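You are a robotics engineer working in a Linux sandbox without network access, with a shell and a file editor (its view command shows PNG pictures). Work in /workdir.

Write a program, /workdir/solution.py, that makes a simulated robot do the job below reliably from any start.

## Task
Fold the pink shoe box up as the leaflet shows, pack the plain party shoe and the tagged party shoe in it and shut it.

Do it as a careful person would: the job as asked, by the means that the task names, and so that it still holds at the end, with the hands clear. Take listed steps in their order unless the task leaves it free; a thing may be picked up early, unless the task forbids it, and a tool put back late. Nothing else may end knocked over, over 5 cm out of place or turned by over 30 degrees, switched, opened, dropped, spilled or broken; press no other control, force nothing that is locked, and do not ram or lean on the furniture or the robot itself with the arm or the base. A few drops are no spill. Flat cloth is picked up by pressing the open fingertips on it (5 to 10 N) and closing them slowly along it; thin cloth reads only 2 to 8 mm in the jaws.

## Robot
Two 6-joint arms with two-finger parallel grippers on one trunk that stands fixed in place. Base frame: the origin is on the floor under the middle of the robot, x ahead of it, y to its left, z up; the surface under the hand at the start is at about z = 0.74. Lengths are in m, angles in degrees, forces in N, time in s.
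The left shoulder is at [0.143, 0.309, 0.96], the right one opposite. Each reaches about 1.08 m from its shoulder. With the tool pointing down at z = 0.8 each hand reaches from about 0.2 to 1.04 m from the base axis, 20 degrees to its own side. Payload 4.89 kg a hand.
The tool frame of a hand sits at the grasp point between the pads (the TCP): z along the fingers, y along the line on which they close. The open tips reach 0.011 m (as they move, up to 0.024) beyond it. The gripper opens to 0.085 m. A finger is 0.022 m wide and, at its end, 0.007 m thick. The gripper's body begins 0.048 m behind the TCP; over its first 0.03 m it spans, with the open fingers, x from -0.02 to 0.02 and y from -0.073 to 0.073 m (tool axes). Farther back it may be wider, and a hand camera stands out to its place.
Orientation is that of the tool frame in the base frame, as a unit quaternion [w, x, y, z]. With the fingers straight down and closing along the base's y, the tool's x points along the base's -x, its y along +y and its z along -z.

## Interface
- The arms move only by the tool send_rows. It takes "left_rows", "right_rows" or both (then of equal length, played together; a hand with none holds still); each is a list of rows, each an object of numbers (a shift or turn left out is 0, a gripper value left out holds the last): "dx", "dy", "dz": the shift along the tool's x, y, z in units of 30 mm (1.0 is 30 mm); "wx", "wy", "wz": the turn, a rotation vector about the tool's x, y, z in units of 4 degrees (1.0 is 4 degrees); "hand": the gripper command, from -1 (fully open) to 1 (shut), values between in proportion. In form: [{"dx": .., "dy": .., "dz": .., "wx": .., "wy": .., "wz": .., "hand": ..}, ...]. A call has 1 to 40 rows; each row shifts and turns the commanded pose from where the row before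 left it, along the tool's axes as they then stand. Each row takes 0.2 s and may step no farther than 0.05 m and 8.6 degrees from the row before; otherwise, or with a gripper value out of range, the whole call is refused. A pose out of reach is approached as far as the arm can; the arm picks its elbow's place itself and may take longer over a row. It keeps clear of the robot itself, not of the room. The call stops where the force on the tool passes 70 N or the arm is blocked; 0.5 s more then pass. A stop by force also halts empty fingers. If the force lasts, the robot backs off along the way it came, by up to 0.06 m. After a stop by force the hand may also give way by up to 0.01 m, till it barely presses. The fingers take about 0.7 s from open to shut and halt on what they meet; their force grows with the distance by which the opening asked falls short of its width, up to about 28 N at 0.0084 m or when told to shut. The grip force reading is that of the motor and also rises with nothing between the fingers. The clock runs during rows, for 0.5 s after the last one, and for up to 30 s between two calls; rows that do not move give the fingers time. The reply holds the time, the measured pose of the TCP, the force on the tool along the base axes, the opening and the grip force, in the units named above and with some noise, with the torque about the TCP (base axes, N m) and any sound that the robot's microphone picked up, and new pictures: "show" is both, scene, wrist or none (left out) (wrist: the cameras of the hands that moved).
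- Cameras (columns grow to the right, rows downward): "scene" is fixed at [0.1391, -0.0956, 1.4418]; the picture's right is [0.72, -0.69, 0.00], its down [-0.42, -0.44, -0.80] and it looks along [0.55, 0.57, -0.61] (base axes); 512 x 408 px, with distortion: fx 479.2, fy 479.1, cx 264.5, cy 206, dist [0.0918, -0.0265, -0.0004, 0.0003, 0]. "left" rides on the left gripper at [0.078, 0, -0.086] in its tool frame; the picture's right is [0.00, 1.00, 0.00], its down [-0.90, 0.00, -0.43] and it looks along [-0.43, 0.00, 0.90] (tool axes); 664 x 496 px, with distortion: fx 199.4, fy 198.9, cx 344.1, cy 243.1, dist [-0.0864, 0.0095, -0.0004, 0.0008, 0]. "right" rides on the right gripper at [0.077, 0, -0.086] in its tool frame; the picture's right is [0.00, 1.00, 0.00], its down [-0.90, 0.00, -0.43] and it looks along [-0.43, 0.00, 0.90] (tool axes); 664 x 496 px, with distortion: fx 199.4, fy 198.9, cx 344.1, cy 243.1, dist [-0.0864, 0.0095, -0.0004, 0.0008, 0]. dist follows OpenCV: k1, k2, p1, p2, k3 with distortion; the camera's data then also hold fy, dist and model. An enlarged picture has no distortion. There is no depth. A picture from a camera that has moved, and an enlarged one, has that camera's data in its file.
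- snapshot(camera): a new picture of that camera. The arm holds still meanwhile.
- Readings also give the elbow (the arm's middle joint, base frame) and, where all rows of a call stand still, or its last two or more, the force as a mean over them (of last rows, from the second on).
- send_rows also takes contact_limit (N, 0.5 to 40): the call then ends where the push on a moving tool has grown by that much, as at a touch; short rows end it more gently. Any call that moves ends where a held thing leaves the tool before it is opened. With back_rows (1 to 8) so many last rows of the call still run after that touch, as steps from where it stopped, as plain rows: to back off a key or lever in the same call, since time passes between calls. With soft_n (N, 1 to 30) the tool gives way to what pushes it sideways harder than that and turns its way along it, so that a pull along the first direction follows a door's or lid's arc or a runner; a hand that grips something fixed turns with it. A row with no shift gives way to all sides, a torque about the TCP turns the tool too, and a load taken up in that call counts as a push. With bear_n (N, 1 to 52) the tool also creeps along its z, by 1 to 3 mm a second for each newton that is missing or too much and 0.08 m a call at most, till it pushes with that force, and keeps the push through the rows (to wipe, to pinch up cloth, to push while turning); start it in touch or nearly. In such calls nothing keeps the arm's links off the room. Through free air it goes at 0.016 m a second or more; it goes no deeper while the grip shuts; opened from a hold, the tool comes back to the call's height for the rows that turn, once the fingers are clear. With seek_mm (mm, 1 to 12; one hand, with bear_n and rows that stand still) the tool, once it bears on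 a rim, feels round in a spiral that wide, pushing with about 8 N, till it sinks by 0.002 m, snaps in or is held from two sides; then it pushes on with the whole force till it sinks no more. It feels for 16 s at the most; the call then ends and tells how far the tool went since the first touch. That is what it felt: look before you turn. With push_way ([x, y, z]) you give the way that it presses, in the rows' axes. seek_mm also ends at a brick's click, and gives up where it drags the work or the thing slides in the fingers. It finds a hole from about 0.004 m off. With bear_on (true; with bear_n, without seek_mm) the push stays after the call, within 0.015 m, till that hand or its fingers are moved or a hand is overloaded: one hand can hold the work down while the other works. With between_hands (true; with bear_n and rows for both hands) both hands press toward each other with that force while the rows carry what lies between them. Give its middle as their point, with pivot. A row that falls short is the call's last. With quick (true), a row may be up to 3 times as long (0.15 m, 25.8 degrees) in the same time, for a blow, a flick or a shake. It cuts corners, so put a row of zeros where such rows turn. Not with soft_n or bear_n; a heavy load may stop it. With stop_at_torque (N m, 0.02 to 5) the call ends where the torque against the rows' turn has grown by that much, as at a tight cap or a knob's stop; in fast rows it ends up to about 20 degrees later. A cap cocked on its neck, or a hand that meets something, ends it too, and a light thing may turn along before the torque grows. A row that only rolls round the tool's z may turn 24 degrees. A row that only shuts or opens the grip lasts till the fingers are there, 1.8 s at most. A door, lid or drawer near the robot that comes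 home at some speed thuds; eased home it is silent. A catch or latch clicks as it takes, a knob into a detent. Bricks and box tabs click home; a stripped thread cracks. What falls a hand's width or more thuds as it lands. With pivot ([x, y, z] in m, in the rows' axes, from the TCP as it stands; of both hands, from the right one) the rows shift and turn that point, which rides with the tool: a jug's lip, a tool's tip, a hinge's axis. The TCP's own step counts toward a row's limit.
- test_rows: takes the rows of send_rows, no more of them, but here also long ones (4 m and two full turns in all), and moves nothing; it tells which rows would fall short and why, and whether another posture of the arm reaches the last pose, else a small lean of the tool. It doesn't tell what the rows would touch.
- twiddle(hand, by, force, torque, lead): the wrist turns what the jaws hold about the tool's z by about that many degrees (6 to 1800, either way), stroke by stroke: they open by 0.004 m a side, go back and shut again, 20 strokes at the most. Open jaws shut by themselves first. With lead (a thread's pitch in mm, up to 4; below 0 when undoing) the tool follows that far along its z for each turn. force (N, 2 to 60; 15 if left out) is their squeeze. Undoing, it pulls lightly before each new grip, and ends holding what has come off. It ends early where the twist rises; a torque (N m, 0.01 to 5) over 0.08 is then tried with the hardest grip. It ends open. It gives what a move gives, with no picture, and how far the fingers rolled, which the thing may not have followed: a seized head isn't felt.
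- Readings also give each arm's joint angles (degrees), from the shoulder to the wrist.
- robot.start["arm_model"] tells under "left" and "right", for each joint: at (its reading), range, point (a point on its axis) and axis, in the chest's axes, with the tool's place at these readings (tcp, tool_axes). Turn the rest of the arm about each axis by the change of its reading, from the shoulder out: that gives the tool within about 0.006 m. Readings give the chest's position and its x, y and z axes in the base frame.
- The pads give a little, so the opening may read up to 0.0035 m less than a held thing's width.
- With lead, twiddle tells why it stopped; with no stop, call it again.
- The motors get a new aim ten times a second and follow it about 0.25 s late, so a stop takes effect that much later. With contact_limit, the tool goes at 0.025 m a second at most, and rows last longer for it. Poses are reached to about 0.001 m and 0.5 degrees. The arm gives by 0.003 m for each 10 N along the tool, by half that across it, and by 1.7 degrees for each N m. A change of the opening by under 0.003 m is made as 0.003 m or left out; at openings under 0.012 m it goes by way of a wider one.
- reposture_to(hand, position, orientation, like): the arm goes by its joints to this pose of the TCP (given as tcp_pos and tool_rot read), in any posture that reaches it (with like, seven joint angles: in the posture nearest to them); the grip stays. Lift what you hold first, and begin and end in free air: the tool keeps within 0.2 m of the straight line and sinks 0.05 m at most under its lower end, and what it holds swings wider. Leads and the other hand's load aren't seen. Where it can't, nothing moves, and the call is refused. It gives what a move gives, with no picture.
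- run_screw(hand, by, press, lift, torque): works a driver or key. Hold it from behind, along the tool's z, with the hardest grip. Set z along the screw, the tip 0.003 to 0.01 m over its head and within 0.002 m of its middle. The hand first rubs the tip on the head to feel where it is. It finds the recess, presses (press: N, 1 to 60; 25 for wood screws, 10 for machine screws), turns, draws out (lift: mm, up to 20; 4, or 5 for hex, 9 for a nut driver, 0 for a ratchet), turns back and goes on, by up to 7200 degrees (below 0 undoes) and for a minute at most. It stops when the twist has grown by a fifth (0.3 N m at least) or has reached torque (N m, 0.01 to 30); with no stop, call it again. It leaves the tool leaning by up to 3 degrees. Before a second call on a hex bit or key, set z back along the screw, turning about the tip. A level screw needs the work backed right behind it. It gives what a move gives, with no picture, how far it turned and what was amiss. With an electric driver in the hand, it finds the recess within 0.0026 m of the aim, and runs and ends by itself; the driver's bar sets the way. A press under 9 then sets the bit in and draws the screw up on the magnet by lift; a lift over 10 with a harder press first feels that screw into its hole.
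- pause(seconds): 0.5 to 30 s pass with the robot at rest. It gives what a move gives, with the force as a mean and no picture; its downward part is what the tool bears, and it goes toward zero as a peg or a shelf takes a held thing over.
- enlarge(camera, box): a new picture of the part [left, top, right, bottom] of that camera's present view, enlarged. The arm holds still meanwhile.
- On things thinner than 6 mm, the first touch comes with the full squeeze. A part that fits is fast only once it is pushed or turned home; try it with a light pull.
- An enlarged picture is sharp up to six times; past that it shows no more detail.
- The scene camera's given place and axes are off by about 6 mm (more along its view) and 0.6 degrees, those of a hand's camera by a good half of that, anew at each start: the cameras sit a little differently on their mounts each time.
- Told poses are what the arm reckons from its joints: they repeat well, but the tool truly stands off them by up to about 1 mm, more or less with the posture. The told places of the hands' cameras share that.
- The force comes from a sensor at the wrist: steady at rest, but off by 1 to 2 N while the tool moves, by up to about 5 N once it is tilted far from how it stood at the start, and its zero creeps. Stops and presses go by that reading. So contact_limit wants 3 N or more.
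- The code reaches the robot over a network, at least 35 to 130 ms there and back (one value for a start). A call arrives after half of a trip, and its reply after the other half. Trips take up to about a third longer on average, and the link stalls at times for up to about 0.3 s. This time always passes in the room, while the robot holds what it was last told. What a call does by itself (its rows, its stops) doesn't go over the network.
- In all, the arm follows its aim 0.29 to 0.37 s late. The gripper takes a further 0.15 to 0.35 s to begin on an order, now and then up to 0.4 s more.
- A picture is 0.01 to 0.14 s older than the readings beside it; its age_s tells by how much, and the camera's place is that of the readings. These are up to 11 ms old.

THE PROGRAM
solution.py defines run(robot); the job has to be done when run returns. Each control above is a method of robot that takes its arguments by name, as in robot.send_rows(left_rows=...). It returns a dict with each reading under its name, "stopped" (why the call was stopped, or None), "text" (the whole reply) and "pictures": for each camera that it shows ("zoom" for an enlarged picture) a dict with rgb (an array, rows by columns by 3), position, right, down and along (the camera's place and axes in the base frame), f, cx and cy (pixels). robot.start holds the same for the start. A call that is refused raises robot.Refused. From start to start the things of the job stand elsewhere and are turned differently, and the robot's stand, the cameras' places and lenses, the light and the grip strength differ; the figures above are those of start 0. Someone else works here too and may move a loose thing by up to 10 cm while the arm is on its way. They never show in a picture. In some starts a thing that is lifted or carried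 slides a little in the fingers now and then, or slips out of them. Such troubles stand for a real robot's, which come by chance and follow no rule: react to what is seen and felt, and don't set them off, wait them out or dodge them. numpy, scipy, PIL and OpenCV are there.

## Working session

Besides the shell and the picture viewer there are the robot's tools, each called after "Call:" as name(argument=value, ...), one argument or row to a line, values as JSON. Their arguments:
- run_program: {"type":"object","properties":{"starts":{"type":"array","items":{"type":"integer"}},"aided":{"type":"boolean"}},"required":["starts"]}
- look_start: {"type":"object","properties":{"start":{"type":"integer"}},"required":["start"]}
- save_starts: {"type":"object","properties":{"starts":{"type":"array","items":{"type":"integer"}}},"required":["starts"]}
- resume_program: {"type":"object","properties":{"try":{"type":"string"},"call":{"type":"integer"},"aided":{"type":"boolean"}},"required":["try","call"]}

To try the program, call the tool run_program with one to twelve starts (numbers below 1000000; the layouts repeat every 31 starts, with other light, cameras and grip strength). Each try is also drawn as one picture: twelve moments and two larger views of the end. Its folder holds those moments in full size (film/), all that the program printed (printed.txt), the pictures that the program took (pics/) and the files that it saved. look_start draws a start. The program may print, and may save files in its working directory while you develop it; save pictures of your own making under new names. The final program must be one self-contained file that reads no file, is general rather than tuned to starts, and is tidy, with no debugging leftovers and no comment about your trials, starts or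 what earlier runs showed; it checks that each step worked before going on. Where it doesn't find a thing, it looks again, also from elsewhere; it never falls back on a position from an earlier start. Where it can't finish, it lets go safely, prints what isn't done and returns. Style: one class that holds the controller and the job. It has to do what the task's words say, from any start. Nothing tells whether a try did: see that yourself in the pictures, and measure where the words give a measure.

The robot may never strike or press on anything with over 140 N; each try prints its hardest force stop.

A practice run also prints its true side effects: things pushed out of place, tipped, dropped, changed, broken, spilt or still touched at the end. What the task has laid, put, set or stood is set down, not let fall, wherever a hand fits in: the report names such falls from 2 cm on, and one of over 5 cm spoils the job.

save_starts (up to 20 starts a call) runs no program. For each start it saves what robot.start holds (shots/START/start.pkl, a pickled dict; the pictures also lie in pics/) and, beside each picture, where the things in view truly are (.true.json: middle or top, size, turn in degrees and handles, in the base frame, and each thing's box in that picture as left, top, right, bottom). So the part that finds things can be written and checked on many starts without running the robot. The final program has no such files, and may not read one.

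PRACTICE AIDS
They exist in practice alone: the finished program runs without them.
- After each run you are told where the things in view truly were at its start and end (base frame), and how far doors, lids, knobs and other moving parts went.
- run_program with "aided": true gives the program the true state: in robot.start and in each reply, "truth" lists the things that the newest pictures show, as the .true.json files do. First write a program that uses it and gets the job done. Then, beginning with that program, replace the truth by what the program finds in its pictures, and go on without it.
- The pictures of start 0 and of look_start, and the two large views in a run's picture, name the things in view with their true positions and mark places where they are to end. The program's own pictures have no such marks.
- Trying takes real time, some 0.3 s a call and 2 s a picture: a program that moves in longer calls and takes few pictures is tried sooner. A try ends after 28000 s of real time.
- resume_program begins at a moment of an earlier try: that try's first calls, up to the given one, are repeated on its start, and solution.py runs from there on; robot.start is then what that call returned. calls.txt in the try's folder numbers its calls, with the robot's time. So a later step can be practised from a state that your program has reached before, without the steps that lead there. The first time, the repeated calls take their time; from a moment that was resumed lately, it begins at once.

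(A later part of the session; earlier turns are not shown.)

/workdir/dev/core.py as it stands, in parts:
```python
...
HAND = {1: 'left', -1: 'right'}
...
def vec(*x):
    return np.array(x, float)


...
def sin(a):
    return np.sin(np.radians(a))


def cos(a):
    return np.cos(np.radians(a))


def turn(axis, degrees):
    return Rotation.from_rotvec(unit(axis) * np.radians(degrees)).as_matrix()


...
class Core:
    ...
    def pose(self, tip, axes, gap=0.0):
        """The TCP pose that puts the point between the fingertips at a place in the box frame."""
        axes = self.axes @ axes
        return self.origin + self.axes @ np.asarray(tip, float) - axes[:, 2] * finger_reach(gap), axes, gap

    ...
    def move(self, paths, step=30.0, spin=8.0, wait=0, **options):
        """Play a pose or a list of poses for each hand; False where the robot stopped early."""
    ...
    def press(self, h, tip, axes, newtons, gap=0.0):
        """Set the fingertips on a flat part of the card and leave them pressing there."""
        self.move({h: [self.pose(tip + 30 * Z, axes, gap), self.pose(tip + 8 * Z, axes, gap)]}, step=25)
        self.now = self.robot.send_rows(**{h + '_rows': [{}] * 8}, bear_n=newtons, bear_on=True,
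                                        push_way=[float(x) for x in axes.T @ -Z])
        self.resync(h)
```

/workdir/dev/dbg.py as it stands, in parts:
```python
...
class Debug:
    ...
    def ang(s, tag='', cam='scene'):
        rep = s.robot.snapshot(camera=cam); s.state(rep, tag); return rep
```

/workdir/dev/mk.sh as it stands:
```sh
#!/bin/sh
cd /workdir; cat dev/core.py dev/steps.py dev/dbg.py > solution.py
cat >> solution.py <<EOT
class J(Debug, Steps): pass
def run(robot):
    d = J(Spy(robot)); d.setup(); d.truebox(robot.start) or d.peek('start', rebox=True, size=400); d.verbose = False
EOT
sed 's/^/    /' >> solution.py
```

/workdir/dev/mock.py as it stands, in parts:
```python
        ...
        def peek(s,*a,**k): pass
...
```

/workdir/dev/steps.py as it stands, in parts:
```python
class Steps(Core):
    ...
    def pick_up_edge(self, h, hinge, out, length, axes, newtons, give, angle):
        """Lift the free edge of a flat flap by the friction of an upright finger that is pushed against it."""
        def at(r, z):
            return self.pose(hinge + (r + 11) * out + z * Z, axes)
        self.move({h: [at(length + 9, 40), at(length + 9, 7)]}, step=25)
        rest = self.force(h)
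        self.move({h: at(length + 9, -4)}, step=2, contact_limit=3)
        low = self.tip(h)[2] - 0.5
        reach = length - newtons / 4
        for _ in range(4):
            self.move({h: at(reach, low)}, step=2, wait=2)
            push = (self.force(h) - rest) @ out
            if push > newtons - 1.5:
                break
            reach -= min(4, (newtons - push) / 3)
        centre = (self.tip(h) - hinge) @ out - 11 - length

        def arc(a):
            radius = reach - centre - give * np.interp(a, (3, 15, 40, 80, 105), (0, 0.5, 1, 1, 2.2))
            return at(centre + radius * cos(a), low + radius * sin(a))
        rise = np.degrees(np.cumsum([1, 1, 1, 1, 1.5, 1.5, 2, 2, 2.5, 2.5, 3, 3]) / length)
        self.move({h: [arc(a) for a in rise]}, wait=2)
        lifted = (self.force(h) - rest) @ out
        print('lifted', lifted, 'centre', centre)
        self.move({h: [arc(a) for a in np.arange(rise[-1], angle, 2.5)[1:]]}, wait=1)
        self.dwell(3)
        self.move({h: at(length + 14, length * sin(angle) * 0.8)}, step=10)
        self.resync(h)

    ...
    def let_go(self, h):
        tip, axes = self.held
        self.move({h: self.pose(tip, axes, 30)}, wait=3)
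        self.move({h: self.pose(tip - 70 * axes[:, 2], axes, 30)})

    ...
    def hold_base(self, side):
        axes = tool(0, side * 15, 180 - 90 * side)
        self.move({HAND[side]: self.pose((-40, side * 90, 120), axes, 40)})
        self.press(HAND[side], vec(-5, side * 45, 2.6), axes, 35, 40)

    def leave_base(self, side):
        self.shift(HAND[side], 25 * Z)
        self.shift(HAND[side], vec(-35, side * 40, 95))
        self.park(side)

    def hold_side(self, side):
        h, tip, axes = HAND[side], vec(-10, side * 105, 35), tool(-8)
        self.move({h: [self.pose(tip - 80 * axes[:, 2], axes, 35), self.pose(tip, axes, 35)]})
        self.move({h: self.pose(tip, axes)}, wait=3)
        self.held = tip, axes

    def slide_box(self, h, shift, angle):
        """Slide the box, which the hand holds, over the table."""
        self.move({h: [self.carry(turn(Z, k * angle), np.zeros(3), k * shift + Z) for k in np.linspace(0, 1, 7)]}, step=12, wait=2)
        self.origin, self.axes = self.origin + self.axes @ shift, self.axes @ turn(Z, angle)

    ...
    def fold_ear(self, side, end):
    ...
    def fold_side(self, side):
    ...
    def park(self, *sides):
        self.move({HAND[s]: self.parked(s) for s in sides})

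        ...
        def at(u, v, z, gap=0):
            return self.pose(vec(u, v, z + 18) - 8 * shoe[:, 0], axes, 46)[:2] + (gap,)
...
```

View /workdir/pics/sheet.png

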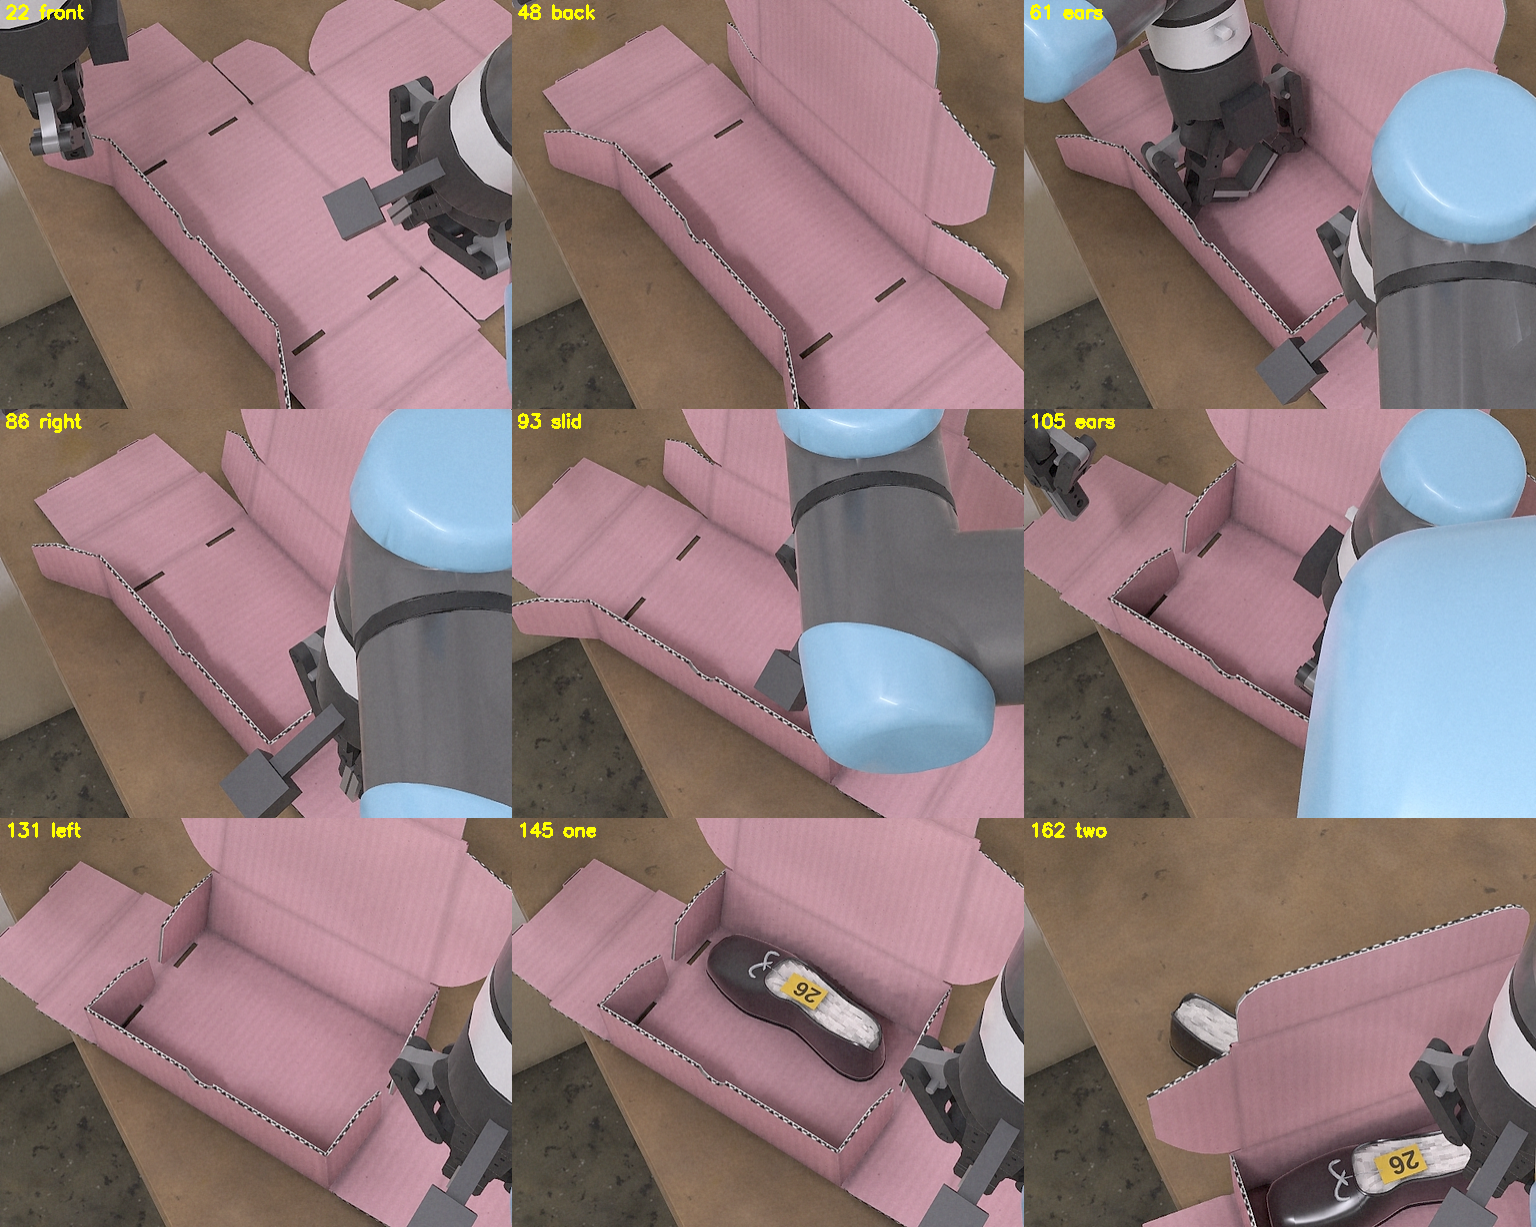

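```bash
cd /workdir; python3 - <<'EOF'
s=open('dev/steps.py').read()
s=s.replace("""        self.move({HAND[side]: self.pose((-40, side * 90, 120), axes, 40)})
        self.press(HAND[side], vec(-5, side * 45, 2.6), axes, 35, 40)""","""        self.move({HAND[side]: self.pose((-40, side * 90, 120), axes)})
        self.press(HAND[side], vec(-4, side * 40, 2.6), axes, 40)""")
a=s.index("        def at(r, z):"); b=s.index("        self.move({h: [at(length + 9, 40)")
s=s[:a]+'''        def at(r, z, lean=0.0):
            tilt = turn(np.cross(Z, out), lean)
            return self.pose(hinge + r * out + z * Z + 11 * tilt @ out, tilt @ axes)
'''+s[b:]
s=s.replace("return at(centre + radius * cos(a), low + radius * sin(a))","return at(centre + radius * cos(a), low + radius * sin(a), np.interp(radius * sin(a) if a < 90 else 99, (1.5, 18), (0, 20)))")
s=s.replace("self.move({h: at(length + 14, length * sin(angle) * 0.8)}, step=10)","self.move({h: at(length + 14, length * sin(angle) * 0.8, 15)}, step=10)")
open('dev/steps.py','w').write(s)
EOF
grep -n "" runs/034_start10/calls.txt | sed -n 47,53p; dev/mk.sh <<'EOF'
d.ang('start')
d.hold_base(1)
for e in (1,-1): d.fold_ear(-1,e); d.ang('ear')
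d.peek('ears', rebox=True)
d.fold_side(-1); d.leave_base(1); d.peek('right', rebox=True)
d.hold_side(-1); d.slide_box('right', vec(-30,-60,0), 14); d.let_go('right'); d.park(1); d.peek('slid', rebox=True)
d.hold_base(-1)
for e in (1,-1): d.fold_ear(1,e); d.ang('ear')
d.peek('ears', rebox=True)
d.fold_side(1); d.leave_base(-1); d.peek('left', rebox=True)
EOF
```

```text
47:47 145.9 s send_rows
48:48 146.0 s enlarge
49:49 149.1 s send_rows
50:50 152.2 s send_rows
51:51 154.1 s send_rows
52:52 157.1 s send_rows
53:53 162.0 s send_rows
```

Call:
resume_program(
  try="034_start10",
  call=49,
  aided=true,
)

```text
start 10: the program ran to its end; ended at 404 s after 87 calls; force stops 1, the hardest at 70 N; side effects: none; picture: runs/035_start10/film.png
truly, at the start (base frame, m): pink shoe box middle [0.659, -0.012, 0.741], turned -126.0 degrees; plain party shoe middle [0.974, 0.12, 0.76], turned -64.0 degrees; pink shoe box inside top [0.663, -0.014, 0.743], turned -126.0 degrees; tagged party shoe middle [0.6, -0.288, 0.76], turned -12.0 degrees; pink shoe box left front ear middle [0.657, 0.157, 0.741], turned to -0.0 degrees (shut 90.0, open 0.0); pink shoe box right back ear middle [0.661, -0.18, 0.741], turned to 0.0 degrees (shut 90.0, open 0.0); pink shoe box right lid wing middle [0.753, -0.227, 0.741], turned to 0.0 degrees (shut 90.0, open 0.0); pink shoe box left inner wall middle [0.781, 0.159, 0.741], turned to 0.0 degrees (shut 90.0, open 0.0); pink shoe box left wall top middle [0.761, 0.131, 0.741], turned to 0.0 degrees (shut 90.0, open 0.0); pink shoe box right inner wall middle [0.538, -0.182, 0.741], turned to 0.0 degrees (shut 90.0, open 0.0); pink shoe box right wall top middle [0.558, -0.154, 0.741], turned to 0.0 degrees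 (shut 90.0, open 0.0); pink shoe box left outer wall middle [0.741, 0.102, 0.741], turned to 0.0 degrees (shut 90.0, open 0.0); pink shoe box right outer wall middle [0.578, -0.126, 0.741], turned to 0.0 degrees (shut 90.0, open 0.0); pink shoe box front wall middle [0.578, 0.047, 0.741], turned to 0.0 degrees (shut 90.0, open 0.0); pink shoe box back wall middle [0.741, -0.07, 0.741], turned to -0.0 degrees (shut 90.0, open 0.0); pink shoe box lid middle [0.822, -0.128, 0.741], turned to -0.0 degrees (shut 90.0, open 0.0)
truly, at the end (base frame, m): pink shoe box middle [0.626, -0.038, 0.741], turned -107.0 degrees; plain party shoe middle [0.974, 0.12, 0.76], turned -64.0 degrees; pink shoe box inside top [0.629, -0.039, 0.743], turned -107.0 degrees; tagged party shoe middle [0.604, -0.31, 0.76], turned -4.0 degrees; pink shoe box left wall top middle [0.669, 0.103, 0.794], turned to 37.0 degrees (shut 90.0, open 0.0); pink shoe box left inner wall middle [0.661, 0.075, 0.809], turned to 69.9 degrees (shut 90.0, open 0.0); pink shoe box left front ear middle [0.618, 0.074, 0.774], turned to 89.5 degrees (shut 90.0, open 0.0); pink shoe box right front ear middle [0.556, -0.128, 0.774], turned to 87.2 degrees (shut 90.0, open 0.0); pink shoe box left outer wall middle [0.663, 0.084, 0.766], turned to 51.4 degrees (shut 90.0, open 0.0); pink shoe box right inner wall middle [0.564, -0.238, 0.746], turned to -0.5 degrees (shut 90.0, open 0.0); pink shoe box right wall top middle [0.574, -0.205, 0.742], turned to 5.6 degrees (shut 90.0, open 0.0); pink shoe box left lid wing middle [0.741, 0.052, 0.873], turned to 0.9 degrees (shut 90.0, open 0.0); pink shoe box right outer wall middle [0.584, -0.172, 0.742], turned to 0.6 degrees (shut 90.0, open 0.0); pink shoe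 box right lid wing middle [0.67, -0.178, 0.873], turned to -0.5 degrees (shut 90.0, open 0.0); pink shoe box left back ear middle [0.696, 0.05, 0.775], turned to 89.1 degrees (shut 90.0, open 0.0); pink shoe box right back ear middle [0.634, -0.151, 0.775], turned to 90.2 degrees (shut 90.0, open 0.0)
truly, parts that move: pink shoe box left front ear turns from 90 (shut) to 0 (open) degrees: -0 at the start, -55.6 to 159.3 on the way, 89.5 at the end; pink shoe box right back ear turns from 90 (shut) to 0 (open) degrees: 0 at the start, -33.7 to 152.6 on the way, 90.2 at the end; pink shoe box right lid wing turns from 90 (shut) to 0 (open) degrees: 0 at the start, -0.7 to 6.7 on the way, -0.5 at the end; pink shoe box left inner wall turns from 90 (shut) to 0 (open) degrees: 0 at the start, 0 to 120.2 on the way, 69.9 at the end; pink shoe box left wall top turns from 90 (shut) to 0 (open) degrees: 0 at the start, -0.6 to 70.9 on the way, 37 at the end; pink shoe box right inner wall turns from 90 (shut) to 0 (open) degrees: 0 at the start, -1.6 to 9.2 on the way, -0.5 at the end; pink shoe box right wall top turns from 90 (shut) to 0 (open) degrees: 0 at the start, 0 to 9.2 on the way, 5.6 at the end; pink shoe box left outer wall turns from 90 (shut) to 0 (open) degrees: 0 at the start, 0 to 90.4 on the way, 51.4 at the end
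E=-16 RFE=-29 RIW=-0 RLW=-1 ROW=0 RWT=-0
[4] pressed |l [-4.9 39.5 5. ] F[-12.4 -3.4 40.2] w0.0
   TRUTH ear  box [0.8 0.6 1. ] a0.0 t0 BW=76 FW=91 LBE=-16 LFE=-28 LOW=0 LWT=-1 RBE=91 RFE=-29 RIW=-0 RLW=-1 ROW=0 RWT=-0
   TRUTH ear  box [0.8 0.6 1. ] a0.0 t0 BW=76 FW=86 L=1 LBE=-16 LFE=-28 LOW=0 LWT=-1 RBE=91 RFE=94 RIW=0 ROW=0 RWT=0
   TRUTH ears  box [0.8 0.6 1. ] a0.0 t0 BW=76 FW=86 L=1 LBE=-16 LFE=-28 LOW=0 LWT=-1 RBE=91 RFE=94 RIW=0 ROW=0 RWT=0
[19] |r [ -8. -258.8 -0.1] F[-0.6 -0.7 2.4] w0.0 STOP stopped in row 6 (right hand): the force on the tool changed by as much as was asked; the commanded pose now lies on the row's line, as far along as the tool got
lifted 10.158675386624761 centre 0.5021920628043972
   TRUTH rolled  box [0.8 0.6 1. ] a0.0 t0 BW=76 FW=86 LBE=-16 LFE=-28 LOW=0 LWT=-1 RBE=91 RFE=94 RIW=-2 RLW=-1 ROW=0 RWT=4
[33] clicked? |l [-2.8 40.2 5. ] F[-1.1 -0.8 38.9] w0.0 err[2.5 1.1 0. ] |r [ 42.9 -105.5 9. ] F[ 2.5 -3.9 22.2] w8.4 err[ 0.9 -0.5 9. ]
   TRUTH right  box [0.8 0.6 1. ] a0.0 t0 LBE=-16 LFE=-28 LIW=0 LLW=1 LOW=0 LWT=-1 RBE=91 RFE=94 RIW=-2 RLW=-1 ROW=0 RWT=4
   TRUTH slid  box [-5.2  2.2  2. ] a3.0 t0 BW=76 FW=86 L=1 LFE=-28 LIW=0 LWT=-1 RBE=90 RFE=87 RIW=-1 RLW=-1 ROW=-0 RWT=5
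[51] pressed |r [ -4.2 -40.5 4.7] F[-8.4 -5.3 38.9] w0.0
   TRUTH ear  box [0.6 1.3 1. ] a0.0 t0 BW=77 FW=86 LBE=91 LFE=-28 LIW=0 LLW=1 LOW=0 LWT=-1 RBE=90 RFE=87 ROW=0 RWT=5
   TRUTH ear  box [1.6 1.6 1. ] a0.0 t0 BW=77 FW=86 LBE=91 LFE=95 LIW=0 LLW=1 LOW=0 LWT=-0 RBE=90 RFE=87 ROW=0 RWT=5
   TRUTH ears  box [1.6 1.6 1. ] a0.0 t0 BW=77 FW=86 LBE=91 LFE=95 LIW=0 LLW=1 LOW=0 LWT=-0 RBE=90 RFE=87 ROW=0 RWT=5
[65] |l [ -7.6 258.1 -0.2] F[-0.3 -0.9 1.9] w0.0 STOP stopped in row 6 (left hand): the force on the tool changed by as much as was asked; the commanded pose now lies on the row's line, as far along as the tool got
lifted 9.800377730790236 centre 0.2457014593158533
   TRUTH rolled  box [0. 0. 1.] a0.0 t0 BW=78 FW=86 LBE=89 LFE=94 LIW=109 LLW=1 LOW=89 LWT=31 RBE=90 RFE=87 ROW=0 RWT=5
[76] |l [ 18.8 102.2 39.2] F[1.3 3.6 0.2] w19.2 STOP stopped in row 4 (right hand): the force on the tool passed its limit at 70 N (the readings are from after the stop); the commanded pose is now the measured one
[79] clicked? |l [ 40.9 105.7 14.9] F[-2.2 1.5 31.7] w10.4 err[-0.7 0.4 15.2] |r [ 0.2 -39.7 5.5] F[ 0.1 -1.4 4. ] w0.0 err[5.6 2.1 0.8]
   TRUTH left  box [23.4  5.5  1. ] a1.0 t0 LBE=89 LFE=90 LIW=70 LLW=1 LOW=51 LWT=37 RBE=90 RFE=87 RIW=-0 RLW=-0 ROW=1 RWT=6
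```

```bash
cd /workdir; ls dev runs | head -80; cat dev/core.py
```

```text
dev:
chk.py
core.py
dbg.py
e10.py
e11.py
geo.py
layouts.py
mk.sh
mock.py
model.py
rect.py
sheet.py
steps.py
t1.py
t2.py
t3.py
t4.py
t5.py
t6.py
t7.py
tops.py
tops2.py

runs:
002_start0
003_start10
004_start10
005_start10
006_start10
007_start10
008_start10
009_start10
010_start10
011_start10
012_start10
013_start10
014_start10
015_start10
016_start10
017_start10
018_start10
019_start10
020_start10
021_start10
022_start10
023_start10
024_start10
025_start10
026_start10
027_start10
028_start10
029_start10
030_start10
031_start10
032_start10
033_start10
034_start10
035_start10
import numpy as np
import cv2
from scipy.spatial.transform import Rotation

HANDS = ('left', 'right')
HAND = {1: 'left', -1: 'right'}
U, V, Z = np.eye(3)


def vec(*x):
    return np.array(x, float)


def unit(v):
    return np.asarray(v, float) / np.linalg.norm(v)


def sin(a):
    return np.sin(np.radians(a))


def cos(a):
    return np.cos(np.radians(a))


def turn(axis, degrees):
    return Rotation.from_rotvec(unit(axis) * np.radians(degrees)).as_matrix()


def frame(z, x):
    z = unit(z)
    x = unit(x - z * (x @ z))
    return np.column_stack([x, np.cross(z, x), z])


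def tool(lean_u=0.0, lean_v=0.0, camera=180.0):
    """Axes of a tool that points down, its back end leaning toward +u and +v, its camera toward an azimuth."""
    axes = frame(-Z, vec(cos(camera), sin(camera), 0))
    lean = np.hypot(lean_u, lean_v)
    return turn(vec(-lean_v, lean_u, 0), lean) @ axes if lean else axes


def swing(first, last, count):
    """Orientations from one to another on which the camera never faces ahead, where the wrist has its stop."""
    ends = []
    for axes in (first, last):
        across = np.cross(-Z, axes[:, 2])
        lean = across * np.arctan2(np.linalg.norm(across), -axes[2, 2]) / max(np.linalg.norm(across), 1e-9)
        x = Rotation.from_rotvec(-lean).apply(axes[:, 0])
        ends.append([*lean, np.arctan2(x[1], x[0]) % (2 * np.pi)])
    way = np.linspace(*ends, count + 1)
    return Rotation.from_rotvec(way[:, :3]) * Rotation.from_rotvec(way[:, 3:] * Z) * Rotation.from_rotvec(np.pi * U)


def finger_reach(gap):
    """How far the fingertips reach beyond the TCP at an opening."""
    return np.sqrt(57.5 ** 2 - (gap / 2 - 5.7) ** 2) - 33.3


def project(cam, points):
    d = points - 1000 * np.asarray(cam['position'])
    depth = d @ cam['along']
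    x, y = d @ cam['right'] / depth, d @ cam['down'] / depth
    if 'dist' in cam:
        k1, k2, p1, p2, k3 = cam['dist']
        r2 = x * x + y * y
        g = 1 + r2 * (k1 + r2 * (k2 + r2 * k3))
        x, y = x * g + 2 * p1 * x * y + p2 * (r2 + 2 * x * x), y * g + p1 * (r2 + 2 * y * y) + 2 * p2 * x * y
    return np.stack([cam['f'] * x + cam['cx'], cam.get('fy', cam['f']) * y + cam['cy']], -1)


class Core:
    def __init__(self, robot):
        self.robot = robot
        self.now = robot.start
        self.aim = {}
        self.gap = {h: min(85.0, 1000 * self.now[h + '_gripper_width']) for h in HANDS}
        for h in HANDS:
            self.resync(h)
        self.origin, self.axes = np.zeros(3), np.eye(3)

    def place_box(self, x, y, angle):
        self.origin, self.axes = vec(x, y, 740.0), turn(Z, angle)

    def measured(self, h):
        w, x, y, z = self.now[h + '_tool_rot']
        return 1000 * np.array(self.now[h + '_tcp_pos']), Rotation.from_quat([x, y, z, w]).as_matrix()

    def resync(self, h):
        self.aim[h] = self.measured(h)

    def width(self, h):
        return 1000 * self.now[h + '_gripper_width']

    def tip(self, h):
        p, axes = self.measured(h)
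        return self.axes.T @ (p + axes[:, 2] * finger_reach(self.width(h)) - self.origin)

    def force(self, h):
        return self.axes.T @ np.array(self.now[h + '_force'])

    def pose(self, tip, axes, gap=0.0):
        """The TCP pose that puts the point between the fingertips at a place in the box frame."""
        axes = self.axes @ axes
        return self.origin + self.axes @ np.asarray(tip, float) - axes[:, 2] * finger_reach(gap), axes, gap

    def rows(self, paths, step, spin):
        at = {h: self.aim[h] + (self.gap[h],) for h in paths}
        rows = {h: [] for h in paths}
        for i in range(max(len(p) for p in paths.values())):
            goal = {h: p[min(i, len(p) - 1)] for h, p in paths.items()}
            count = max(1, *(int(np.ceil(np.linalg.norm(goal[h][0] - at[h][0]) / step - 1e-6)) for h in paths))
            while True:
                turns = {h: swing(at[h][1], goal[h][1], count) for h in paths}
                largest = max(np.degrees((r[:-1].inv() * r[1:]).magnitude().max()) for r in turns.values())
                if largest <= spin:
                    break
                count = int(np.ceil(count * largest / spin))
            for h, r in turns.items():
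                shifts = r[:-1].inv().apply((goal[h][0] - at[h][0]) / count / 30)
                twists = (r[:-1].inv() * r[1:]).as_rotvec(degrees=True) / 4
                hands = np.clip(1 - 2 * np.linspace(at[h][2], goal[h][2], count + 1)[1:] / 85, -1, 1)
                rows[h] += [dict(zip(('dx', 'dy', 'dz', 'wx', 'wy', 'wz', 'hand'), values))
                            for values in np.column_stack([shifts, twists, hands]).tolist()]
            at = goal
        return rows, at

    def move(self, paths, step=30.0, spin=8.0, wait=0, **options):
        """Play a pose or a list of poses for each hand; False where the robot stopped early."""
        paths = {h: p if isinstance(p, list) else [p] for h, p in paths.items()}
        rows, end = self.rows(paths, step, spin)
        for h in paths:
            rows[h] += [{}] * wait
            self.aim[h], self.gap[h] = end[h][:2], end[h][2]
        for i in range(0, len(rows[h]), 40):
            self.now = self.robot.send_rows(**{h + '_rows': r[i:i + 40] for h, r in rows.items()}, **options)
            if self.now['stopped'] or 'out of reach' in self.now['text']:
                for h in paths:
                    self.resync(h)
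                return False
        return True

    def grip(self, h, gap):
        self.move({h: self.aim[h] + (gap,)}, wait=2)
        return self.width(h)

    def shift(self, h, by, **options):
        """Shift a hand that may be pressing on something, and take its aim anew in free air."""
        goal = self.aim[h][0] + self.axes @ by, self.aim[h][1], self.gap[h]
        self.move({h: goal}, **options) or self.move({h: goal}, **options)
        self.resync(h)

    def press(self, h, tip, axes, newtons, gap=0.0):
        """Set the fingertips on a flat part of the card and leave them pressing there."""
        self.move({h: [self.pose(tip + 30 * Z, axes, gap), self.pose(tip + 8 * Z, axes, gap)]}, step=25)
        self.now = self.robot.send_rows(**{h + '_rows': [{}] * 8}, bear_n=newtons, bear_on=True,
                                        push_way=[float(x) for x in axes.T @ -Z])
        self.resync(h)
```

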